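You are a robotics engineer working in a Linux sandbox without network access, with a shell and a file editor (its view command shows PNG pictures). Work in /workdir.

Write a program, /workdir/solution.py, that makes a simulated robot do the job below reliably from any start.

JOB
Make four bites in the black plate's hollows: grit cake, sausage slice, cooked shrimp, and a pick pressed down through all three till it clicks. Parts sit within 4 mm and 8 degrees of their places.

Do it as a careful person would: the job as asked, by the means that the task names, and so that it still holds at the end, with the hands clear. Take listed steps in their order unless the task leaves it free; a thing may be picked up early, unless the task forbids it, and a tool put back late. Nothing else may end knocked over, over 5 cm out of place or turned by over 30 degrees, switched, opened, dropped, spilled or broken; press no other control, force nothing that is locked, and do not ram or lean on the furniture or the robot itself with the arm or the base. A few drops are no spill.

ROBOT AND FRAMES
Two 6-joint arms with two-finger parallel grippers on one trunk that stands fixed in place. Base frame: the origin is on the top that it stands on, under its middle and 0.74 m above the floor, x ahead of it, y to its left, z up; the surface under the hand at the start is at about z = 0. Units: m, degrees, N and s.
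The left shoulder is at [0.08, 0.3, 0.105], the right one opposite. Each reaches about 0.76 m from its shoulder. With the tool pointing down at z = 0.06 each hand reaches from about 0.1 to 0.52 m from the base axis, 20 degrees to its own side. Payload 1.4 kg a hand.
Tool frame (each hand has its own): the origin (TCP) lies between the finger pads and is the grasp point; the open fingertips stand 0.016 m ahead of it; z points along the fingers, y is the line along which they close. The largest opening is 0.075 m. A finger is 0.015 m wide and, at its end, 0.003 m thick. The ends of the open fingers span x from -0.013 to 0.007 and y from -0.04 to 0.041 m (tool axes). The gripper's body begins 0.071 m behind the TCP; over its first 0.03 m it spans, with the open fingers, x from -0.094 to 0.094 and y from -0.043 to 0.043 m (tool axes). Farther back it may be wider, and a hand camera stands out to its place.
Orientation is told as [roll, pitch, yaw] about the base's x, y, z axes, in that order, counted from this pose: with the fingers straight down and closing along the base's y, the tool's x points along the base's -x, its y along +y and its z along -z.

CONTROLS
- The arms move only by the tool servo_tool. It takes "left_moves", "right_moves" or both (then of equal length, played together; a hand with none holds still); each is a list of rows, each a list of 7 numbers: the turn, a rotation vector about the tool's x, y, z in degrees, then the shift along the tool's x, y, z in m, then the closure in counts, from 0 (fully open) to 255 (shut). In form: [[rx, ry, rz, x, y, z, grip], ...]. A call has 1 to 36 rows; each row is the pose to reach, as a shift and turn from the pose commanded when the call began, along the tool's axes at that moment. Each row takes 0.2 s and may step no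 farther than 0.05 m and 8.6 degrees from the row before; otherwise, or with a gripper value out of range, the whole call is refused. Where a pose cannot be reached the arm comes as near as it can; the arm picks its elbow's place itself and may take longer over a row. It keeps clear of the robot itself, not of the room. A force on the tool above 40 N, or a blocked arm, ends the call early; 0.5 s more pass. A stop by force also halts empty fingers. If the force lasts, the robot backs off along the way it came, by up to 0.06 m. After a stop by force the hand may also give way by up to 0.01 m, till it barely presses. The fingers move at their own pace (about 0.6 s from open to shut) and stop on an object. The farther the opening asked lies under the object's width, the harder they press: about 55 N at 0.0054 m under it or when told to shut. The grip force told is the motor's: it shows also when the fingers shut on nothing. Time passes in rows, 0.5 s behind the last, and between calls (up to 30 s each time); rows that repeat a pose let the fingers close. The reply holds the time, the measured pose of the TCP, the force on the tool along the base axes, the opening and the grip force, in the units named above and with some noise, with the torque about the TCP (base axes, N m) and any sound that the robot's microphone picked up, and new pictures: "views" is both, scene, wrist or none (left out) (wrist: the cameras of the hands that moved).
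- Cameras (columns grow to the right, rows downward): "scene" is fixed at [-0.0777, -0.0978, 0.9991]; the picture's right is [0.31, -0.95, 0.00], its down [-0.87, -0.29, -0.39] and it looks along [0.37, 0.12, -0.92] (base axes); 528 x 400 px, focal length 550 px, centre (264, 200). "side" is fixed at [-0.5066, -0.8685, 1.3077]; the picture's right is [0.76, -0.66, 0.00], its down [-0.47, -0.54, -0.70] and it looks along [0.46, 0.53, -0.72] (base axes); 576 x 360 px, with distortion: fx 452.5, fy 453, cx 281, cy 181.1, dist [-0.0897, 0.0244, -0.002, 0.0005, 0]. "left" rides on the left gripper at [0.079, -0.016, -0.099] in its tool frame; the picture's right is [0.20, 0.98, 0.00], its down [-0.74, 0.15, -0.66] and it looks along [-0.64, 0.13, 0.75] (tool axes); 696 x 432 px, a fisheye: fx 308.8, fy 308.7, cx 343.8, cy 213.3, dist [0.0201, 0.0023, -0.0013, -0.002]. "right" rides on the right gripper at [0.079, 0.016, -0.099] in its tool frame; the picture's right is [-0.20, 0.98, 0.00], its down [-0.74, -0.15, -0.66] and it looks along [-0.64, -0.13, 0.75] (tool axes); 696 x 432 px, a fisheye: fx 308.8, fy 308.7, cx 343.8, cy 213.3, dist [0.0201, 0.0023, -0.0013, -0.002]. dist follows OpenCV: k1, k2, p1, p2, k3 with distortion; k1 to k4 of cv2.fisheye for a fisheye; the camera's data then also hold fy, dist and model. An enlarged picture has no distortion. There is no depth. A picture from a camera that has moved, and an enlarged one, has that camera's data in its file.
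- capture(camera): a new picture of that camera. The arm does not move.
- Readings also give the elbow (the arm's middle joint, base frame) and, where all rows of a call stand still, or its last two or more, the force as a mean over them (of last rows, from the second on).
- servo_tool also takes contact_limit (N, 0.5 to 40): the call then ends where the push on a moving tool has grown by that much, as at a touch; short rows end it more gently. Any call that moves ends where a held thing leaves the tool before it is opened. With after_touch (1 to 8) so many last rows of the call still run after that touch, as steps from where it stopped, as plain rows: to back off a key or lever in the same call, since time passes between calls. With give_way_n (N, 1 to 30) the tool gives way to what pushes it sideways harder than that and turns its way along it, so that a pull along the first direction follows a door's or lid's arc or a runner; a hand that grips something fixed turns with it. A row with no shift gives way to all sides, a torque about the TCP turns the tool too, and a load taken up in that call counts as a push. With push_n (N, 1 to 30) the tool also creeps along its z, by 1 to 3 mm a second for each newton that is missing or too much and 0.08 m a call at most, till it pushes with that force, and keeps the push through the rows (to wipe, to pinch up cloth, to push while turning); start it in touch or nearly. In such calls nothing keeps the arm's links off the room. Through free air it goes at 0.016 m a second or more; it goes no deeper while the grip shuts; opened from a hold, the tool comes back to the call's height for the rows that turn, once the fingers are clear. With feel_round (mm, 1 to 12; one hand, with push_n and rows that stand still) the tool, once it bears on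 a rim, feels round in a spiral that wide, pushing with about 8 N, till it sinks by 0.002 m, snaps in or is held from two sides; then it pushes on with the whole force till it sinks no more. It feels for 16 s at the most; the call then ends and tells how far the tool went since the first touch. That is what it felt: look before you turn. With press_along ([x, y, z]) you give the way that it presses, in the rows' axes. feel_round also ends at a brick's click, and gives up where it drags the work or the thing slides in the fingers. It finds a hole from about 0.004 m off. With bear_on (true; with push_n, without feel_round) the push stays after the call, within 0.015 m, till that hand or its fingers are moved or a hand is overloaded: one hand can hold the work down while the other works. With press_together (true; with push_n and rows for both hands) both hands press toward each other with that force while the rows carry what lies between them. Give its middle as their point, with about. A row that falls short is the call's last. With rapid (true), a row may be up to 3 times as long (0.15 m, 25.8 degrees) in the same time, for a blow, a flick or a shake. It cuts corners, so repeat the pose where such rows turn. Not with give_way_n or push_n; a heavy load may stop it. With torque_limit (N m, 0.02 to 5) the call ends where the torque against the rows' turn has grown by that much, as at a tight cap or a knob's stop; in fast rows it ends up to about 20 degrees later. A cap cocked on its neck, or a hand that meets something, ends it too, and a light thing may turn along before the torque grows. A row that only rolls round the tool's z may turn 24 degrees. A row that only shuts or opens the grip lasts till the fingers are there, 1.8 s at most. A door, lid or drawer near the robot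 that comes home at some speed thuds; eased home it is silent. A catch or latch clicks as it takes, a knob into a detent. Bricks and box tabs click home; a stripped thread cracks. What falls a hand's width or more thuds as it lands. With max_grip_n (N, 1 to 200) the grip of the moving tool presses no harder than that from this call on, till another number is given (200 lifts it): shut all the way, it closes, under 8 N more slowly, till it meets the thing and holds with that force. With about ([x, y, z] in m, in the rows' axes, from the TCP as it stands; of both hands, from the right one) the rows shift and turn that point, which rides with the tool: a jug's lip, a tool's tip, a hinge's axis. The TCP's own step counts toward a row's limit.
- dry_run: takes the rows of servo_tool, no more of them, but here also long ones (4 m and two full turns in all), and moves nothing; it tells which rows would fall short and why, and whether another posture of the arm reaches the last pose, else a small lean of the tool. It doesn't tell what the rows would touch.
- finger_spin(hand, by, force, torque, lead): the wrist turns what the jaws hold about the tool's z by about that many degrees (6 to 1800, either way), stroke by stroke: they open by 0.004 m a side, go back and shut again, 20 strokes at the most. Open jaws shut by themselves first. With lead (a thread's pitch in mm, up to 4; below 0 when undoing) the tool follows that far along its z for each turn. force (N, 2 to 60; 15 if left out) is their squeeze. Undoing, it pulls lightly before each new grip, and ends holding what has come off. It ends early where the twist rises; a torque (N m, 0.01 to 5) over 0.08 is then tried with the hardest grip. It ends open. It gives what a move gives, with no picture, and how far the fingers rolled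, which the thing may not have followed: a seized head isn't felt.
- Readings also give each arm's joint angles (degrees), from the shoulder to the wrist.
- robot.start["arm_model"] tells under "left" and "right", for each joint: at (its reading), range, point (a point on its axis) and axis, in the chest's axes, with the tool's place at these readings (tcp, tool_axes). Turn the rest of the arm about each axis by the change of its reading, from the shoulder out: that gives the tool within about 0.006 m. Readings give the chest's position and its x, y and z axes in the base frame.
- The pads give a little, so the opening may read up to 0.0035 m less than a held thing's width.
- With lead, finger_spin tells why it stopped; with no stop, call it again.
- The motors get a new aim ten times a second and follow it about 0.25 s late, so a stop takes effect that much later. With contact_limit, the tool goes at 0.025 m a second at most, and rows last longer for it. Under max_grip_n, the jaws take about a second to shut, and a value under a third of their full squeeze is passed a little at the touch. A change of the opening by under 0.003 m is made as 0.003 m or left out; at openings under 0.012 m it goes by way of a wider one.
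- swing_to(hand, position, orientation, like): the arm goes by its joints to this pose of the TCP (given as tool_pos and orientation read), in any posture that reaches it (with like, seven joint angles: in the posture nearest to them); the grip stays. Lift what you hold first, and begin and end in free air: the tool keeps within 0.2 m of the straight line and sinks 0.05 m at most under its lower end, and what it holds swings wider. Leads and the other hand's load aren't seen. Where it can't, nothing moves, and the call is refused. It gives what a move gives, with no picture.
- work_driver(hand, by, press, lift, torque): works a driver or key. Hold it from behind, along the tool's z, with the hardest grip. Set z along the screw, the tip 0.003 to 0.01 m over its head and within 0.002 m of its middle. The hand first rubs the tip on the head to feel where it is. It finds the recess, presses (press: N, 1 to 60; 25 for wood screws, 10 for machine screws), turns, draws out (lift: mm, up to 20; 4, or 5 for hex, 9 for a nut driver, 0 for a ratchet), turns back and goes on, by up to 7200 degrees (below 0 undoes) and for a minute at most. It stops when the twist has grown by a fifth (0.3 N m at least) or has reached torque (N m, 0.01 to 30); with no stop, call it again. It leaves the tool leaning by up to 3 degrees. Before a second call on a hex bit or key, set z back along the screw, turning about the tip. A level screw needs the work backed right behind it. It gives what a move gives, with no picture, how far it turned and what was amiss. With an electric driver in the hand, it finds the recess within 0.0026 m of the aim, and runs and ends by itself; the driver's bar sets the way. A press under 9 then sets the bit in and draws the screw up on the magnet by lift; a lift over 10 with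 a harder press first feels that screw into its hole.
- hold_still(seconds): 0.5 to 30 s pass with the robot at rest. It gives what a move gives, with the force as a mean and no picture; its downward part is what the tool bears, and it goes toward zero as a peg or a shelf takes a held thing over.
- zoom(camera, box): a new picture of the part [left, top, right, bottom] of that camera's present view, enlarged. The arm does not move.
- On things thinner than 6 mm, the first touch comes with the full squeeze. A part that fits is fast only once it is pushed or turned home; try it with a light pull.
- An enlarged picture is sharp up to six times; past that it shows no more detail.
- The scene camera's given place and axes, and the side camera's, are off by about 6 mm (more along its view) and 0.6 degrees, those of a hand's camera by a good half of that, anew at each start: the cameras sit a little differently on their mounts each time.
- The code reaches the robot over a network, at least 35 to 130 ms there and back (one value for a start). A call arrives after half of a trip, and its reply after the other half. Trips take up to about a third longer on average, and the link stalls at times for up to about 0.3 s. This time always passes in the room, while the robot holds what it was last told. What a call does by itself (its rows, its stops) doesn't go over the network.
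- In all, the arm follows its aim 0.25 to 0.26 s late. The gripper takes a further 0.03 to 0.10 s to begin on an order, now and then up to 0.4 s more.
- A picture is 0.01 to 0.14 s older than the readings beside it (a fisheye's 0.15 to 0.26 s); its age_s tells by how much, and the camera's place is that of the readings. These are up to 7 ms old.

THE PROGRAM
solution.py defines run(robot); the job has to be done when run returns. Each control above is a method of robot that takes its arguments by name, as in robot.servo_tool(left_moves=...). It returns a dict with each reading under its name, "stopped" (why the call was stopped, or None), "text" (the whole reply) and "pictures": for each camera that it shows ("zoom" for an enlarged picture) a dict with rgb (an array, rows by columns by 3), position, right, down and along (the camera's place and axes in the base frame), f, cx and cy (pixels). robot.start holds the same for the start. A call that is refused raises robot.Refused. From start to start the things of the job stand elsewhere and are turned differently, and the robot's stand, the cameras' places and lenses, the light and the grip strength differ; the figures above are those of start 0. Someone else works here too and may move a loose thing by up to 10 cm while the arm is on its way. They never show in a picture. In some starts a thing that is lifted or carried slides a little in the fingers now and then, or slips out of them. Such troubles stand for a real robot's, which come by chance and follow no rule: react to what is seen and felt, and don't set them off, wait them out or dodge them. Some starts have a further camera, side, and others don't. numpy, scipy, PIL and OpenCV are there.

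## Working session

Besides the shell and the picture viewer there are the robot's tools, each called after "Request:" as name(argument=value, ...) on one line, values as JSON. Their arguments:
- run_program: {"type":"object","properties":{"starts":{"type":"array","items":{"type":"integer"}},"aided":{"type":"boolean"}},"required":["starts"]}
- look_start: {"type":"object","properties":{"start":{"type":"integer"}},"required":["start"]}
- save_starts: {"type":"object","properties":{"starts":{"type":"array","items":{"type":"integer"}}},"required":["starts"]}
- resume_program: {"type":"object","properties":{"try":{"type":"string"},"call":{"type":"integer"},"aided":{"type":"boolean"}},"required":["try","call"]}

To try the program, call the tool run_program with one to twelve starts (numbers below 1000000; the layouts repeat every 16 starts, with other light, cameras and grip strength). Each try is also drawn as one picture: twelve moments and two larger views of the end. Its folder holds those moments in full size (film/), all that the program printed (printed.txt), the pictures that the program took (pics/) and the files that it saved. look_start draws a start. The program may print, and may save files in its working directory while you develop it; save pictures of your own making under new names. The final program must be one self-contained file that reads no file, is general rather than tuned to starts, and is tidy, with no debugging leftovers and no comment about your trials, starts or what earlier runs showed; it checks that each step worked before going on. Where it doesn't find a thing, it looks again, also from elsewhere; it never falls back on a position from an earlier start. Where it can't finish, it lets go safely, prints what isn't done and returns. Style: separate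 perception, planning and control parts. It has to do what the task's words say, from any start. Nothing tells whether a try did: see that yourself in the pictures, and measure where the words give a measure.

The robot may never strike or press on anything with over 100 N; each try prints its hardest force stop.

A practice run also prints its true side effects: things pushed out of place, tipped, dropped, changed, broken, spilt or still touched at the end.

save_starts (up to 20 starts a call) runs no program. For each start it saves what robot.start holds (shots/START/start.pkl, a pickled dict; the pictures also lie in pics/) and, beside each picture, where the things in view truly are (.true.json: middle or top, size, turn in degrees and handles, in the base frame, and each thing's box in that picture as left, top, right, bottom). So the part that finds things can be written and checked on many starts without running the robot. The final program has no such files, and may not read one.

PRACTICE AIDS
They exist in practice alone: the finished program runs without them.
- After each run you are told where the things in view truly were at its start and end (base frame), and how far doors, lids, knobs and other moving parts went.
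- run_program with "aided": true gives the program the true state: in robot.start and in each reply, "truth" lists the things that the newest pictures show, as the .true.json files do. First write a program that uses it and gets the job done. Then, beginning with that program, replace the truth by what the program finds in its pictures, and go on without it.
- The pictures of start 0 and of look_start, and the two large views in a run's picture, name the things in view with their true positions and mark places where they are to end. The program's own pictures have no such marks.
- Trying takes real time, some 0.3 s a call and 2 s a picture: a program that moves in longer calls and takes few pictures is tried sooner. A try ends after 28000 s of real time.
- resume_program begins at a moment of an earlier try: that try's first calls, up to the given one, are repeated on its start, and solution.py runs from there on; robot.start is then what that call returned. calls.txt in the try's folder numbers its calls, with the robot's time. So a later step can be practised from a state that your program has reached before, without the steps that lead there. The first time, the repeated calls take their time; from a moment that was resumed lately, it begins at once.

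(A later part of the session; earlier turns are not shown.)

```bash
cd /workdir && cat src/d2_job.py
```

```text
LOOKOUT_AZIMUTHS = np.array([40, -20, -80, 145, 100]) * DEG
FLAT = np.array([1, 1, 0, 0, 0, 1])
MOST_SETBACKS = 14
MOST_ATTEMPTS = 4  # to place a part before it is put back and taken anew


class Job:
    """Surveys the table and moves the parts one by one, checking each."""

    def __init__(self, robot):
        self.robot = robot
        self.arms = [Arm(robot, name) for name in ("right", "left")]
        self.world = World([arm.kinematics for arm in self.arms])
        self.scene_pose = camera_pose(robot.start["pictures"]["scene"])
        self.busy = None  # the arm that is not parked
        self.last_goal = None  # an arm and the posture that it was sent to
        self.move, self.in_hand = None, None  # of the part that is held
        self.came_from, self.attempts = None, 0
        self.phantoms = []  # parts that were not there when the hand came
        self.maybes = []  # doubtful finds since the last survey

    # ------------------------------------------------------------------ getting about

    def go(self, arm, posture, slack=0.003):
        """Takes an arm to a posture, with the other one parked."""
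        if self.busy is not arm:
            self.park()
            arm.aim = None
        load = load_balls(self.move.part.kind, self.in_hand) if self.move and self.move.arm is arm else ()
        self.last_goal = arm, posture
        route = plan_route(self.world.space(arm.kinematics, slack=slack), arm.angles, posture, arm.opening, load, arm.barred_leg)
        if route is None:
            raise NoWay(f"the {arm.name} arm has no free way")
        self.busy = arm
        arm.travel(route)

    def park(self):
        if self.busy:
            self.go(self.busy, parked(self.busy.kinematics))
            self.busy = None

    def shun(self):
        if self.last_goal:
            arm, posture = self.last_goal
            self.world.shunned[arm.kinematics].append(posture)

    def fold_arms(self):
        """Parks the arms before anything is known of the table: up first, then aside."""
        for arm in self.arms:
            kinematics = arm.kinematics
            folded = np.r_[arm.angles[0], parked(kinematics)[1:4], arm.angles[4:]]
            arm.travel([arm.angles, *raised(kinematics, arm.angles, 0.07), folded, parked(kinematics)])

    # ------------------------------------------------------------------ looking

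    def scene_view(self):
        return View(self.robot.capture(camera="scene")["pictures"]["scene"], self.scene_pose)

    def close_up(self, camera, whole, part):
        point = apply(part.pose, part.kind.height * UP)
        middle, half = whole.project(point), max(0.06 * whole.scale(point), 50)
        box = np.clip([middle - half, middle + half], 0, whole.rgb.shape[1::-1]).astype(int).ravel().tolist()
        return View(self.robot.zoom(camera=camera, box=box)["pictures"]["zoom"], whole.pose)

    def locate_plate(self, view):
        """The first time, the plate's size also tells how high the scene camera is."""
        first = self.world.plate is None
        guess = find_plate(TopView(view, PLATE_SIZE[2]))[0]
        fit = refine(view, PLATE_OUTLINE, guess, spread(0.01, 0.01 if first else 0.0001, 0.01, 3), (5, 4, 3, 2))
        if fit.support < SURE:
            raise Setback("the plate is not to be seen")
        self.world.move_plate(level(origin(fit.pose) * [1, 1, 0], heading(fit.pose)))
        view.pose = self.scene_pose = shifted(self.scene_pose, -origin(fit.pose) * UP)

    def locate_card(self, top):
        fit = refine(top.view, CARD_SHAPE, find_card(top)[0], spread(0.02, 0.0001, 0.01, 3), (10, 8, 6, 4, 3))
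        if fit.support < SURE:
            raise Setback("the recipe card is not to be seen")
        self.world.card = fit.pose

    def locate_part(self, view, part, reach, most_turn=24):
        """Measures a loose part; anew if it may lie at another height than was expected."""
        def measure(part, reach, most_turn):
            seen = measure_part(view, part, reach, 0.0002 if self.world.on_plate(part) else 0.001, most_turn)
            return seen, seen if part.kind is PICK else Part(part.kind, self.world.laid(seen, origin(view.pose)), seen.score)

        seen, laid = measure(part, reach, most_turn)
        if abs(origin(laid.pose)[2] - origin(part.pose)[2]) < 0.002:
            return laid
        _, again = measure(laid, 0.006, 8)
        return again if again.score > seen.score - 0.1 else seen

    def add_parts(self, camera, whole, table):
        """Adds the loose parts that a view shows, each confirmed in a close-up. What fell may also lie on a bite."""
        world = self.world
        candidates = [(part, 0.008) for part in find_parts(whole.without(solids(world.loose + world.placed()), 1), table)]
        candidates += [(Part(kind, world.site(hollow) @ level(KINDS[len(bite)].seat * UP)), 0.045, 180)
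                       for hollow, bite in enumerate(world.bites) if bite for kind in KINDS[len(bite):-1]]
        for candidate, *reach in candidates:
            if world.short_of(candidate.kind) and not is_among(candidate, world.loose) and whole.shows(origin(candidate.pose)):
                part = self.locate_part(self.close_up(camera, whole, candidate), candidate, *reach)
                if not is_among(part, world.loose):
                    (world.loose if part.score > VERY_SURE and not is_among(part, self.phantoms) else self.maybes).append(part)

    def add_if_short(self, parts):
        for part in parts:
            if self.world.short_of(part.kind) and not is_among(part, self.world.loose):
                self.world.loose.append(part)

    def review_bite(self, whole, hollow):
        """Strikes off the parts of a bite that no longer show there, unless something covers them."""
        world = self.world
        for part in reversed(world.stack(hollow)):
            if not world.in_sight(part, origin(whole.pose)) or any(apart(part.pose, stray.pose) < 0.04 for stray in world.strays()):
                break
            if measure_part(self.close_up("scene", whole, part), part, 0.004, 0.0002).score > SURE:
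                break
            world.bites[hollow].pop()

    def survey(self):
        """Finds everything afresh with the arms parked. Parts that do not show are taken to lie where they did."""
        self.park()
        world, view = self.world, self.scene_view()
        self.locate_plate(view)
        top = TopView(view, 0.0)
        self.locate_card(top)
        earlier, world.loose, self.maybes = world.loose, world.strays(), []
        self.add_parts("scene", view, top.table)
        placed = len(world.placed())
        for hollow in range(len(HOLLOWS)):
            self.review_bite(view, hollow)
        if len(world.placed()) < placed:
            self.add_parts("scene", view, top.table)
        self.add_if_short(earlier)
        world.map_table([top, TopView(View(self.robot.start["pictures"]["scene"], self.scene_pose), 0.0)])

    def search_further(self):
        """While parts are missing, each arm swings round to uncover the table and to look for itself.

        If that does not help, the likeliest of the doubtful finds are taken on trust.
        """
        for arm, azimuth in itertools.product(self.arms, LOOKOUT_AZIMUTHS):
            if not any(self.world.short_of(kind) for kind in KINDS):
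                break
            try:
                self.go(arm, lookout(arm.kinematics, azimuth))
            except NoWay:
                continue
            whole = Snapshot(self.robot.capture(camera=arm.name)["pictures"][arm.name], arm.angles, arm.opening)
            self.add_parts("scene", self.scene_view(), None)
            self.add_parts(arm.name, hand_view(whole, arm.kinematics, arm.mount), None)
        doubts = {part: 0.1 * sum(is_among(part, [other]) for other in self.phantoms) - part.score for part in self.maybes}
        self.add_if_short(part for part in sorted(doubts, key=doubts.get) if part.score > 0.8 * SURE)

    def calibrate_arm(self, arm):
        """Finds an arm's errors from its views of the plate, and ties it to the scene camera there."""
        kinematics, plate, snapshots = arm.kinematics, self.world.plate, []
        arm.open(FULL_OPENING)
        for posture in calibration_postures(self.world.space(kinematics, slack=0.02), plate):
            with contextlib.suppress(NoWay):
                self.go(arm, posture, 0.02)
                snapshots.append(arm.snapshot())
        self.park()
        self.locate_plate(self.scene_view())
        if len(snapshots) < 4 or apart(plate, self.world.plate) > 0.003:
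            raise Setback("the plate was not seen often enough in one place")
        mount, support = find_mount(snapshots, arm.mount)
        mount, seen, misfits = calibrate(snapshots, kinematics, mount, plate, 0.012)
        if support < SURE or np.sum(misfits < 6) < len(misfits) - 1:
            kinematics.set_errors(USUAL_ERRORS[:6], USUAL_ERRORS[6:12])
            raise Setback(f"the {arm.name} hand's views of the plate do not agree")
        arm.mount, arm.calibrated, kinematics.stand = mount, True, plate @ inverse(seen) @ kinematics.stand

    def align(self, view):
        """Puts the plate where a hand's view shows it."""
        world = self.world
        fit = measure_plate(view.without(solids(world.loose + world.placed()), 8), world.plate)
        if fit.support < SURE or apart(fit.pose, world.plate) > 0.01:
            raise Setback("the plate is not where it was")
        world.move_plate(level(origin(fit.pose), heading(fit.pose)))

    def find_again(self, arm, part, reach):
        """Measures a loose part under the hand. Returns how far off it was."""
        view = arm.look()
        if self.world.on_plate(part):
            self.align(view)
        seen = self.locate_part(view, part, reach)
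        if seen.score < SURE:
            self.world.loose.remove(part)
            self.phantoms.append(part)
            raise Setback(f"a {part.kind.name} is no longer where it was")
        miss, part.pose = difference(seen.pose, part.pose), seen.pose
        return miss

    # ------------------------------------------------------------------ taking

    def choose(self, kind, hollows):
        """The next move towards this step. What lies astray on the plate comes first."""
        world, strays = self.world, self.world.strays()
        parts = strays[:1] or [part for part in world.loose if part.kind is kind]
        if not parts:
            raise Setback(f"no {kind.name} is to be found")
        lacking = world.lacking(parts[0].kind)[:len(parts)]
        if strays:
            lacking = [min(hollows, key=lambda hollow: apart(world.site(hollow), parts[0].pose))]
        move = choose_move(world, self.arms, parts, lacking, hollows, self.busy)
        if move.cost >= NO_WAY or move.part.kind is not kind or len(strays) > 1:
            move = choose_relay(world, self.arms, move.part, move.hollow)
        if move.cost >= NO_WAY:
            raise Setback(f"a {move.part.kind.name} lies out of reach")
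        return move

    def sight(self, move):
        """Brings the open hand over the part and looks. Tells whether the part lies as planned for."""
        arm, part, kind = move.arm, move.part, move.part.kind
        if self.busy is not arm:
            self.park()
        arm.open(kind.width + PLAY_TO_TAKE)
        self.go(arm, arm.kinematics.solve(hover(part.pose @ move.grip, kind)))
        miss = self.find_again(arm, part, 0.02)
        return np.linalg.norm(miss[:2]) < 0.009 and abs(miss[5]) < 10 * DEG

    def take(self, move):
        arm, part, kind = move.arm, move.part, move.part.kind
        tool = shifted(part.pose @ move.grip, 0.0007 * self.world.on_plate(part) * UP)
        if not arm.may_go([shifted(tool, kind.lift * UP), tool]):
            raise NoWay(f"the {arm.name} arm would meet the robot's body")
        for height, within in ((0.005, 0.002), (0, 0.001)):
            miss = arm.settle(shifted(tool, height * UP), PAD_POINT, within, within)
            if np.linalg.norm(miss[:3]) > 0.004:
                raise Setback(f"the fingers did not get round a {kind.name}")
        arm.grasp(kind)
        if not arm.holds(kind):
            arm.open(kind.width + PLAY_TO_TAKE)
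            raise Setback(f"the fingers did not close on a {kind.name}")
        self.world.loose.remove(part)
        self.world.retakes[kind, move.hollow] += self.world.on_plate(part)
        off_middle = (origin(inverse(arm.tool) @ part.pose) - origin(inverse(move.grip)))[1]
        self.move, self.in_hand = move, frame([0, -off_middle, 0]) @ inverse(arm.tool) @ part.pose
        self.came_from, self.attempts, tool = part.pose, 0, arm.tool
        arm.rise(kind.lift)
        self.check_load()
        if kind is PICK:
            self.came_from = level([*origin(tool @ self.in_hand)[:2], origin(part.pose)[2]])

    def check_load(self):
        """Measures how the held part sits in the fingers, and returns the rest of that view."""
        arm, kind = self.move.arm, self.move.part.kind
        view = arm.look()
        held = measure_held(view, Part(kind, arm.tool @ self.in_hand), arm.tool, arm.opening)
        if held.score > (0.8 * SURE if arm.holds(kind) else VERY_SURE):
            self.in_hand = inverse(arm.tool) @ held.pose
        elif not arm.holds(kind):
            self.move = None
            raise Setback(f"the {kind.name} has left the fingers")
        elif self.move.spot is not self.came_from:
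            self.turn_back()
            raise NoWay(f"the {kind.name} sits askew in the fingers")
        return view.without(solids([held]), 5)

    def turn_back(self):
        """The held part is to go back to where it came from."""
        self.move = self.move._replace(hollow=None, spot=self.came_from)

    # ------------------------------------------------------------------ placing

    def target(self):
        move = self.move
        return move.spot if move.hollow is None else self.world.goal(move.part.kind, move.hollow)

    def check_bite(self, view, hollow):
        """The top part of a bite must still sit well; else it has to be placed anew."""
        for part in self.world.stack(hollow)[-1:]:
            seen = measure_part(view, part, 0.012, 0.0002)
            if seen.score < SURE:
                self.world.bites[hollow].pop()
                raise Setback(f"the {part.kind.name} of bite {hollow + 1} is not to be seen")
            if apart(seen.pose, part.pose) > 0.003 or abs(wrap(heading(seen.pose) - heading(part.pose))) > 10 * DEG:
                self.world.bites[hollow].pop()
                self.world.loose.append(seen)
                if not self.world.accept(seen, hollow):
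                    self.turn_back()
                    raise NoWay(f"the {part.kind.name} of bite {hollow + 1} has moved")
            else:
                self.world.bites[hollow][-1].pose = inverse(self.world.site(hollow)) @ nudged(part.pose, difference(seen.pose, part.pose) * FLAT / 2)

    def bring(self):
        """Carries the held part over its target and looks at both. Returns the pose for the part."""
        arm, kind = self.move.arm, self.move.part.kind
        spin, cost = choose_release(self.world.space(arm.kinematics), kind, self.target(), self.in_hand)
        if np.isinf(cost) and self.move.spot is not self.came_from:
            self.turn_back()
            raise NoWay(f"the {kind.name} cannot be left as it is held")
        self.go(arm, arm.kinematics.solve(hover(self.target() @ spin @ inverse(self.in_hand), kind)))
        view = self.check_load()
        if self.move.hollow is not None:
            self.align(view)
            self.check_bite(view, self.move.hollow)
        return self.target() @ spin

    def set_down(self, arm, tool):
        """Brings the part just over its place. It must not be pressed on, or the hand would sink as the fingers open."""
        def lower_to(height, *tolerances):
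            return height - arm.settle(shifted(tool, height * UP), origin(self.in_hand), *tolerances)[2]

        reached = lower_to(0.007)
        if reached < 0.011:
            reached = lower_to(0.0012, 0.0009, 0.003, 5)
        elif self.move.hollow is not None:
            raise Setback(f"something lies under the {self.move.part.kind.name}")
        if reached > 0.0026:
            lower_to(reached + 0.001, 0.0009, 0.003, 5)

    def thread(self, arm, tool):
        """Leads the pick's tip through the shrimp's curl and down the holes. Tells whether it went in."""
        for height, tries in ((0.046, 7), (0.03, 7), (0.021, 1)):
            miss = arm.settle(shifted(tool, height * UP), origin(self.in_hand), tries=tries)
            if np.linalg.norm(miss[:2]) > 0.0025 or miss[2] < -0.0035:
                return False
        for height, leeway in ((0.01, 0.004), (0.005, 0.005)):
            arm.slide(shifted(tool, height * UP), 0.004)
            if difference(arm.tool, tool)[2] > height + leeway:
                return False
        return True

    def set_pick(self, arm, tool):
        """Stands the pick in the holder, or presses it home in a bite."""
        arm.snapped = False
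        if not self.thread(arm, tool) or (self.move.hollow is not None and not arm.press(tool, range(3, 31, 3))):
            arm.rise(PICK.lift - difference(arm.tool, tool)[2])
            raise NoWay("the pick did not go home")

    def place(self):
        """Leaves the held part at its target. It counts for a bite if it is then seen to sit well."""
        self.attempts += 1
        if self.attempts > MOST_ATTEMPTS:
            self.turn_back()
        arm, kind, hollow = self.move.arm, self.move.part.kind, self.move.hollow
        part = Part(kind, self.bring())
        tool = part.pose @ inverse(self.in_hand)
        (self.set_pick if kind is PICK else self.set_down)(arm, tool)
        self.move = None
        self.world.loose.append(part)
        if kind is PICK and hollow is not None:
            self.world.accept(part, hollow)
        arm.open(max(arm.opening + 0.002, kind.width) + PLAY_TO_LEAVE)
        arm.rise(kind.lift)
        arm.slide(hover(tool, kind))
        if part in self.world.loose:
            self.find_again(arm, part, 0.012)
            if hollow is not None:
                self.world.accept(part, hollow)

    # ------------------------------------------------------------------ the whole

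    def get_clear(self):
        """Lifts the hand out of the work, and puts back what it still holds."""
        if self.busy:
            self.busy.withdraw(min(origin(self.busy.kinematics.tool(self.last_goal[1]))[2], 0.14))
        if self.move:
            self.turn_back()
            with contextlib.suppress(Setback):
                self.check_load()
        if self.move:
            self.place()

    def take_stock(self):
        """Gets clear of the work and finds out how things stand."""
        if self.world.plate is None:
            self.fold_arms()
        self.get_clear()
        self.survey()
        for arm in self.arms:
            if not arm.calibrated:
                self.calibrate_arm(arm)
        self.search_further()

    def build(self):
        for _ in range(3 * len(KINDS) * len(HOLLOWS)):
            try:
                if self.move:
                    self.place()
                elif step := self.world.next_step():
                    move = self.choose(*step)
                    if self.sight(move) and not (move.hollow is not None and self.world.accept(move.part, move.hollow)):
                        self.take(move)
                else:
                    return
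            except NoWay:
                self.shun()

    def work(self):
        """Builds until a survey finds all four bites whole."""
        for _ in range(MOST_SETBACKS):
            try:
                self.take_stock()
                if not self.world.next_step():
                    return
                self.build()
            except Setback as setback:
                print(f"Setback: {setback}.")
                self.shun()
        for _ in range(MOST_ATTEMPTS):
            with contextlib.suppress(Setback):
                self.get_clear()
                return self.park()

    def report(self):
        for hollow, bite in enumerate(self.world.bites):
            lacks = ", ".join(kind.name for kind in KINDS[len(bite):])
            print(f"Bite {hollow + 1}:", f"not done, it lacks: {lacks}." if lacks else "done.")


def run(robot):
    job = Job(robot)
    job.work()
    job.report()
```

```bash
cd /workdir && cat src/c1_kinematics.py src/c2_room.py src/c4_moves.py
```

```text
# ======================================================================================== planning

HAND_WEIGHT = np.array([-0.03, 0, -0.1])  # where it acts, in tool axes
SAG = np.array([0, 1.6, -0.7, 6.5, 9.8, 0]) * DEG  # of each joint, for a metre of that weight's lever


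class Kinematics:
    """One arm. Its angles are azimuth, shoulder, elbow, wrist pitch, wrist yaw and roll.

    forward and inverse go by the maker's model, as the readings do; tool and solve add the arm's own errors.
    """

    def __init__(self, model, chest):
        moving = np.ptp(model["range"], axis=1) > 0
        points = np.array(model["point"])[moving] + chest
        axes = np.array(model["axis"])[moving]
        tool = frame(np.add(model["tcp"], chest), turn(turn_vector(np.transpose(model["tool_axes"]))))
        wrist = points[5] + axes[5] * ((points[4] - points[5]) @ axes[5])
        self.base = points[0] * [1, 1, 0]
        self.shoulder = np.linalg.norm((points[1] - self.base)[:2]), points[1, 2]
        self.links = np.linalg.norm(np.diff([*points[1:4], wrist], axis=0), axis=1)
        self.hand = tool[:3, :3].T @ (origin(tool) - wrist)
        self.set_errors(USUAL_ERRORS[:6], USUAL_ERRORS[6:12])
        angles = self.inverse(tool)
        signs = np.sign(np.sum(self.jacobian(angles)[3:].T * axes, axis=1))
        travel = (np.array(model["range"]).T - model["at"])[:, moving] * DEG
        self.low, self.high = np.sort(angles + signs * travel, axis=0)

    @staticmethod
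    def bearings(azimuth):
        cos, sin = np.cos(azimuth), np.sin(azimuth)
        return np.stack([cos, sin, 0 * cos], -1), np.stack([-sin, cos, 0 * cos], -1)

    def chain(self, angles):
        """The tool's pose, the joints (shoulder, elbow, forearm's end, wrist) and the wrist's outward side."""
        out, across = self.bearings(angles[..., 0])
        joints = [self.base + self.shoulder[0] * out + self.shoulder[1] * UP]
        for index, length in enumerate(self.links):
            pitch = angles[..., 1:index + 2].sum(-1, keepdims=True)
            along = np.sin(pitch) * out + np.cos(pitch) * UP
            joints.append(joints[-1] + length * along)
        normal = np.cos(pitch) * out - np.sin(pitch) * UP
        yaw, roll = angles[..., 4:5], angles[..., 5:6]
        z = np.cos(yaw) * along + np.sin(yaw) * across
        x = np.cos(roll) * normal - np.sin(roll) * np.cross(z, normal)
        axes = np.stack([x, np.cross(z, x), z], -1)
        return frame(joints[-1] + axes @ self.hand, axes), joints, -normal

    def forward(self, angles):
        return self.chain(angles)[0]

    def inverse(self, tool):
        """The angles for tool poses; NaN where the arm is too short."""
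        x, y, z = (tool[..., :3, index] for index in range(3))
        wrist = origin(tool) - tool[..., :3, :3] @ self.hand - self.base
        azimuth = np.arctan2(wrist[..., 1], wrist[..., 0])
        out, across = self.bearings(azimuth)
        pitch = np.arctan2(np.sum(z * out, -1), z[..., 2]) % (2 * np.pi)
        upper, fore, last = self.links
        reach = np.sum(wrist * out, -1) - last * np.sin(pitch) - self.shoulder[0]
        rise = wrist[..., 2] - last * np.cos(pitch) - self.shoulder[1]
        cosine = (reach ** 2 + rise ** 2 - upper ** 2 - fore ** 2) / (2 * upper * fore)
        elbow = np.arccos(np.where(abs(cosine) < 1, cosine, np.nan))
        shoulder = np.arctan2(reach, rise) - np.arctan2(fore * np.sin(elbow), upper + fore * cosine)
        normal = np.cos(pitch)[..., None] * out - np.sin(pitch)[..., None] * UP
        return np.stack([azimuth, shoulder, elbow, pitch - shoulder - elbow, np.arcsin(np.sum(z * across, -1)),
                         np.arctan2(np.sum(normal * y, -1), np.sum(normal * x, -1))], -1)

    def jacobian(self, angles):
        return difference(self.forward(angles + 1e-5 * np.eye(6)), self.forward(angles)).T / 1e-5

    def set_errors(self, offsets, foot_step):
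        self.offsets, self.stand = offsets, nudged(frame(self.base), foot_step) @ frame(-self.base)

    def sag(self, angles):
        tool, joints, outward = self.chain(angles)
        weight, across = origin(tool @ frame(HAND_WEIGHT)), self.bearings(angles[..., 0])[1]
        levers = [np.sum(np.cross(joint - weight, UP) * axis, -1) for joint, axis in zip(joints, [across] * 3 + [outward])]
        return SAG * np.stack([0 * levers[0], *levers, 0 * levers[0]], -1)

    def true(self, read):
        return read + self.offsets + self.sag(read)

    def tool(self, read):
        """Where the tool truly is at these readings."""
        return self.stand @ self.forward(self.true(read))

    def solve(self, tool):
        """The readings at which the tool is truly at this pose."""
        read = self.inverse(inverse(self.stand) @ tool) - self.offsets
        return read - self.sag(read)

    def margin(self, angles):
        """How far the nearest joint is from its end; negative out of reach."""
        return np.nan_to_num(np.minimum(angles - self.low, self.high - angles).min(-1), nan=-1.0)


Prism = namedtuple("Prism", "pose half corner")

# Balls that stand in for the left hand: x, y, z in tool axes, radius, wanted clearance. A finger's y counts from its pad.
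FINGER_BALLS = np.array([
    [0.004, 0.002, 0.014, 0.002, 0.002], [-0.005, 0.002, 0.014, 0.002, 0.002], [0.003, 0.004, 0.003, 0.004, 0.008],
    [-0.016, 0.004, 0.002, 0.004, 0.008], [0.0, 0.006, -0.018, 0.007, 0.015], [-0.03, 0.006, -0.02, 0.007, 0.015],
    [-0.005, 0.012, -0.04, 0.012, 0.02], [-0.028, 0.011, -0.04, 0.011, 0.02], [-0.05, 0.01, -0.04, 0.011, 0.02],
    [-0.01, 0.026, -0.065, 0.018, 0.025], [-0.044, 0.026, -0.065, 0.018, 0.025], [-0.078, 0.026, -0.065, 0.018, 0.025],
    [-0.078, 0.004, -0.064, 0.016, 0.025]])
BODY_BALLS = np.array([
    [-0.044, 0, -0.09, 0.048, 0.025], [-0.044, 0, -0.14, 0.035, 0.025], [-0.044, 0, -0.18, 0.04, 0.025],
    [0.015, 0, -0.115, 0.015, 0.025], [0.05, -0.005, -0.11, 0.016, 0.025], [0.088, -0.016, -0.108, 0.02, 0.025]])
CLUTTER_HEIGHT = 0.12
LEAST_ROOM = 0.2
JOINT_MARGIN = 3 * DEG


def block(pose, length, width, height, corner=0.0):
    """A box with rounded upright edges that stands on pose."""
    return Prism(pose @ frame([0, 0, height / 2]), np.array([length, width, height]) / 2, corner)


def post(pose, radius, height):
    return block(pose, 2 * radius, 2 * radius, height, radius)


def upright_distance(flat, upright):
    return np.hypot(np.maximum(flat, 0), np.maximum(upright, 0)) + np.minimum(np.maximum(flat, upright), 0)


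def robot_prisms(arms, own=None):
    """The mast, both arms' feet and, but for the one that moves, the arms as they are parked."""
    feet = [level(apply(arm.stand, arm.base) * [1, 1, 0]) for arm in arms]
    mast = level(np.mean([origin(foot) - arm.base for arm, foot in zip(arms, feet)], axis=0))
    prisms = [post(mast, 0.055, 0.05), post(mast, 0.04, 0.11), post(mast @ frame(axes=turn([0, -15 * DEG, 0])), 0.03, 0.8)]
    for arm, foot in zip(arms, feet):
        prisms += [block(foot, 0.072, 0.2, 0.006), post(foot, 0.04, 0.11)]
        if arm is not own:
            prisms += [post(shifted(foot, 0.05 * UP), 0.055, 0.1), post(shifted(foot, 0.15 * UP), 0.11, 0.3)]
    return prisms


def prism_distance(prisms, points):
    """From points to the nearest prism."""
    nearest = np.inf
    for pose, half, corner in prisms:
        beyond = abs(apply(inverse(pose), points)) - half
        flat = upright_distance(beyond[..., 0] + corner, beyond[..., 1] + corner) - corner
        nearest = np.minimum(nearest, upright_distance(flat, beyond[..., 2]))
    return nearest


class Space:
    """What one arm must keep clear of.

    clutter is a top view of the distance to things that are no part of the job; shunned are postures that went badly.
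    """

    def __init__(self, kinematics, prisms, clutter=None, shunned=()):
        self.kinematics, self.prisms, self.clutter, self.shunned = kinematics, prisms, clutter, shunned

    def balls(self, angles, opening, load):
        """Centres for each posture, radii and wanted clearances; then shoulder and elbow."""
        tool, joints, outward = self.kinematics.chain(self.kinematics.true(angles))
        finger = FINGER_BALLS + [0, opening / 2, 0, 0, 0]
        body = BODY_BALLS * [1, np.sign(self.kinematics.base[1]), 1, 1, 1]
        hand = np.vstack([finger, finger * [1, -1, 1, 1, 1], body, *load])
        _, elbow, fore, wrist = joints
        arm = np.stack([wrist + 0.062 * outward, fore, *np.linspace(fore, elbow, 5)[1:]], -2)
        sizes = np.vstack([hand[:, 3:], np.tile([0.043, 0.025], (arm.shape[-2], 1))])
        centres = apply(self.kinematics.stand, np.concatenate([apply(tool, hand[:, :3]), arm], -2))
        return centres, sizes[:, 0], sizes[:, 1], apply(self.kinematics.stand, joints[:2])

    def rate(self, angles, opening, load=()):
        """For each posture the room at its tightest spot (1 is ample) and a cost for being near things."""
        room, cost = np.full(len(angles), -1.0), np.full(len(angles), np.inf)
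        within = self.kinematics.margin(angles) > JOINT_MARGIN
        if within.any():
            centres, radii, wanted, (shoulder, elbow) = self.balls(angles[within], opening, load)
            distance = np.minimum(prism_distance(self.prisms, centres), centres[..., 2])
            upper, from_shoulder = (elbow - shoulder)[:, None], centres[:, :-4] - shoulder[:, None]
            share = np.clip(np.sum(from_shoulder * upper, -1) / np.sum(upper ** 2, -1), 0, 1)
            to_upper_arm = np.linalg.norm(from_shoulder - share[..., None] * upper, axis=-1) - 0.046
            distance[:, :-4] = np.minimum(distance[:, :-4], to_upper_arm)
            room[within] = ((distance - radii) / wanted).min(-1)
            cost[within] = 4 * np.clip(1 - room[within], 0, None) ** 2
            if self.clutter is not None:
                aside = sample(self.clutter, TopView.cells(centres), 1.0)
                free = upright_distance(aside, centres[..., 2] - CLUTTER_HEIGHT) - radii
                cost[within] += np.clip((0.02 - free.min(-1)) / 0.05, 0, 2)
        return room, cost


def parked(kinematics):
    """The arm folded up high and turned to its own side."""
    return np.array([100 * np.sign(kinematics.base[1]), -20, 90, 70, 0, 0]) * DEG


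def lookout(kinematics, azimuth):
    """A posture from which the hand's camera looks down on the table; azimuth counts towards the arm's own side."""
    side = np.sign(kinematics.base[1])
    return np.array([azimuth * side, -20 * DEG, 95 * DEG, 95 * DEG, 0, 90 * DEG * side])


def raised(kinematics, angles, height):
    """A posture with the tool higher up, leaning outward as far as the joints ask."""
    tool = kinematics.tool(angles)
    _, across = kinematics.bearings(angles[0])
    steps = np.array([np.r_[height * UP, -lean * DEG * across] for lean in range(0, 60, 5)])
    postures = kinematics.solve(nudged(tool, steps))
    return postures[kinematics.margin(postures) > 2 * JOINT_MARGIN][:1]


def plan_route(space, start, goal, opening, load, barred_leg):
    """Postures that lead from start to goal by straight lines in the joints, or None.

    barred_leg tells the first leg of a route that the robot itself would not allow, if any.
    """
    kinematics = space.kinematics
    ends = np.array([start, goal])
    postures = [ends] + [raised(kinematics, end, height) for end in ends for height in (0.035, 0.07, 0.13)]
    postures += [[[azimuth, -15 * DEG, elbow * DEG, 70 * DEG, 0, roll]] for elbow in (85, 105)
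                 for azimuth, roll in (*ends[:, [0, 5]], ends[:, [0, 5]].mean(0))]
    postures = np.vstack(postures)
    least = min(LEAST_ROOM, space.rate(ends, opening, load)[0].clip(-0.9).min() - 0.05)
    costs = np.zeros((len(postures),) * 2)
    for first, second in itertools.combinations(range(len(postures)), 2):
        span = np.linalg.norm((postures[second] - postures[first]) * [1, 1, 1, 0.6, 0.5, 0.4])
        line = np.linspace(postures[first], postures[second], 4 + int(span / 0.06))[1:-1]
        room, cost = space.rate(line, opening, load)
        if room.min() > least:
            costs[first, second] = 0.1 + span + cost.max() + cost.mean()
        if second == 1 and room.min() > 1 and cost.max() == 0 and barred_leg(ends) is None:
            return ends
    for _ in range(20):
        _, before = dijkstra(costs, directed=False, indices=1, return_predecessors=True)
        if before[0] < 0:
            break
        route = [0]
        while route[-1] != 1:
            route.append(before[route[-1]])
        leg = barred_leg(postures[route])
        if leg is None:
            return postures[route]
        costs[tuple(sorted(route[leg:leg + 2]))] = 0
    return None


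# The hand leans about the line along which it closes; in tight spots that line is canted a little as well.
LEANS, CANTS = DEG * np.transpose([(lean, 0) for lean in (-35, -28, -20, -10, 0, 7, 15, 22, 29, 35, 40, 44, 48)]
                                  + [(lean, cant) for lean in (-35, 39, 44) for cant in (-6, 6)])
SPINS = np.arange(0, 360, 5) * DEG
SHRIMP_PINCH = 65 * DEG  # the line along which it is closed on best
PLAY_TO_TAKE, PLAY_TO_LEAVE = 0.0145, 0.01  # of the open fingers
MOST_DROP = 0.0025  # how high over its place a part may be let go
NO_WAY = 100.0

# An arm takes a part with the tool at grip, in the part's frame; it goes to a hollow, or first to a spot on the table.
Move = namedtuple("Move", "cost arm part grip hollow spot")


@functools.cache
def grips(kind):
    """The tool's poses on a part, for each lean and spin."""
    axes = turn(np.outer(SPINS, UP)) @ (turn(np.outer(CANTS, [1, 0, 0])) @ turn(np.outer(-LEANS, [0, 1, 0])))[:, None] @ FINGERS_DOWN
    lowest = (axes @ (FINGER * [1, 0, 1] - PAD_POINT).T)[..., 2, :].min(-1) - abs(CANTS[:, None]) * kind.width / 4
    return frame(np.multiply.outer(kind.clearance - lowest, UP) - axes @ PAD_POINT + SHRIMP_MIDDLE * (kind is SHRIMP), axes)


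@functools.cache
def grip_costs(kind):
    costs = ((LEANS[:, None] - kind.lean) / (30 * DEG)) ** 2 + (CANTS[:, None] / (4 * DEG)) ** 2 + 0 * SPINS
    if kind is PICK:
        costs[(CANTS != 0) | (LEANS > 36 * DEG)] = np.inf
    if kind is SHRIMP:
        askew = abs(wrap(2 * (SPINS + 90 * DEG - SHRIMP_PINCH))) / 2
        costs += np.where(askew < 26 * DEG, (askew / (25 * DEG)) ** 2, np.inf)
    return costs


def hover(tool, kind):
    """Above this pose of the tool, and so far on that the camera sees past a held part; a steeply leaning hand stays back."""
    ahead = unit(np.cross(tool[..., :3, 1], UP))
    lean = np.sum(ahead * tool[..., :3, 2], -1, keepdims=True)
    height = kind.lift - np.interp(lean, [0.5, 1], [0, 0.03])
    return shifted(tool, height * UP + np.interp(lean, [-1, 0.2, 0.5, 1], [0.072, 0, 0, -0.08]) * ahead)


def posture_costs(space, tools, kind, play, leeway=0.0):
    """What it costs to have the hand at these poses and above them: nearness to things and to the arm's limits."""
    total = 0
    for poses, leeway in ((tools, leeway), (hover(tools, kind), 2 * DEG)):
        angles = space.kinematics.solve(poses).reshape(-1, 6)
        room, cost = space.rate(angles, kind.width + play)
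        ease = np.minimum(space.kinematics.margin(angles) + leeway, 0.6 * np.nan_to_num(angles[:, 2] - 5 * DEG))
        cost += np.clip(1 - ease / (15 * DEG), 0, None) ** 2 + 0.5 * angles[:, 4] ** 2 + 0.02 * angles[:, 5] ** 2
        for other in space.shunned:
            nearness = np.sum((angles - other) ** 2, 1)
            cost += 1 / (1 + nearness / (15 * DEG) ** 2) + 3 * np.exp(-nearness / (7 * DEG) ** 2)
        total = total + np.where((room > LEAST_ROOM) & (ease > 5 * DEG), cost, np.inf)
    return total.reshape(tools.shape[:-2])


def best_grip(kind, taking, leaving):
    """The cheapest grip that serves at both ends, and its cost. A round part may be left at any spin."""
    costs = grip_costs(kind) + taking + (leaving if kind is SHRIMP else leaving.min(1, keepdims=True))
    return min(costs.min(), NO_WAY), grips(kind)[np.unravel_index(costs.argmin(), costs.shape)]


def choose_move(world, arms, parts, lacking, hollows, busy):
    """The next of these parts for one of these hollows, chosen so that all the lacking ones can be served."""
    kind, strays = parts[0].kind, [part for part in parts if world.on_plate(part)]
    moves = {}
    for arm in arms:
        space = world.space(arm.kinematics, *strays[:1])
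        leaving = [posture_costs(space, world.goal(kind, hollow) @ grips(kind), kind, PLAY_TO_LEAVE) for hollow in lacking]
        for row, part in enumerate(parts):
            taking = posture_costs(world.space(arm.kinematics, part), part.pose @ grips(kind), kind, PLAY_TO_TAKE)
            for column, hollow in enumerate(lacking):
                cost, grip = best_grip(kind, taking, leaving[column])
                if (row, column) not in moves or cost < moves[row, column].cost:
                    moves[row, column] = Move(cost, arm, part, grip, hollow, None)
    costs = np.array([moves[pair].cost for pair in sorted(moves)]).reshape(len(parts), len(lacking))
    paired = [moves[pair] for pair in zip(*linear_sum_assignment(costs))]
    return min((move for move in paired if move.hollow in hollows), default=None,
               key=lambda move: move.cost + (move.arm is not busy))


def choose_relay(world, arms, part, hollow):
    """The best move to a free spot from which the part can go on to its hollow."""
    kind, best = part.kind, Move(NO_WAY, None, part, None, None, None)
    spaces = [world.space(arm.kinematics, part) for arm in arms]

    def tables(pose, play):
        return [posture_costs(space, pose @ grips(kind), kind, play) for space in spaces]

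    taking, leaving = tables(part.pose, PLAY_TO_TAKE), tables(world.goal(kind, hollow), PLAY_TO_LEAVE)
    for spot in world.spots * (kind is not PICK) + [origin(part.pose)] * (not world.on_plate(part)):
        between = tables(level(spot), PLAY_TO_TAKE)
        for steps in range(0, len(SPINS), 4 if kind is SHRIMP else len(SPINS)):
            turned = np.roll(between, -steps, axis=2)
            onward = min(best_grip(kind, *ends)[0] for ends in zip(turned, leaving))
            for arm, *ends in zip(arms, taking, turned):
                cost, grip = best_grip(kind, *ends)
                if cost + onward < best.cost:
                    best = Move(cost + onward, arm, part, grip, None, level(spot, SPINS[steps]))
    return best


def choose_release(space, kind, goal, in_hand):
    """The spin of the goal that suits the arm best, if the part is round, and its cost."""
    spins = level([0, 0, 0], SPINS[:1] if kind is SHRIMP else SPINS)
    costs = posture_costs(space, shifted(goal, MOST_DROP * UP) @ spins @ inverse(in_hand), kind, PLAY_TO_LEAVE, 2 * DEG)
    return spins[costs.argmin()], costs.min()


def load_balls(kind, in_hand):
    """Balls that stand in for a held part."""
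    radius = min(kind.radius, kind.height / 2)
    heights = np.linspace(radius, kind.height - radius, int(np.ceil(kind.height / radius / 2)))
    centres = np.unique(np.vstack([ring(kind.radius - radius, height, 8) for height in heights]), axis=0)
    return [[*centre, radius, 0.012] for centre in apply(in_hand, centres)]


def calibration_postures(space, plate, count=7):
    """Postures, as unlike each other as may be, from which the hand's camera sees much of the plate."""
    kinematics, chance = space.kinematics, np.random.default_rng(0)
    along, distance, lean, side, spin = chance.uniform(
        [-0.12, 0.08, -10 * DEG, -20 * DEG, -90 * DEG], [0.12, 0.16, 30 * DEG, 20 * DEG, 90 * DEG], (400, 5)).T
    points = apply(plate, np.outer(along, [1, 0, 0]) + PLATE_SIZE[2] * UP)
    azimuth = np.arctan2(*(points - kinematics.base).T[1::-1])
    axes = Rotation.from_euler("ZYX", np.column_stack([azimuth, -lean, side])).as_matrix() @ turn(np.outer(spin, UP)) @ FINGERS_DOWN
    postures = kinematics.solve(frame(points - distance[:, None] * axes[:, :, 2], axes))
    postures = postures[(space.rate(postures, FULL_OPENING)[0] > 1) & (postures[:, 2] > 25 * DEG)]
    if len(postures) < count:
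        return postures
    scaled = postures / postures.std(0)
    chosen = [np.linalg.norm(scaled - scaled.mean(0), axis=1).argmin()]
    while len(chosen) < count:
        chosen.append(np.linalg.norm(scaled[:, None] - scaled[chosen], axis=2).min(1).argmax())
    return postures[sorted(chosen, key=lambda index: postures[index, 5])]
```

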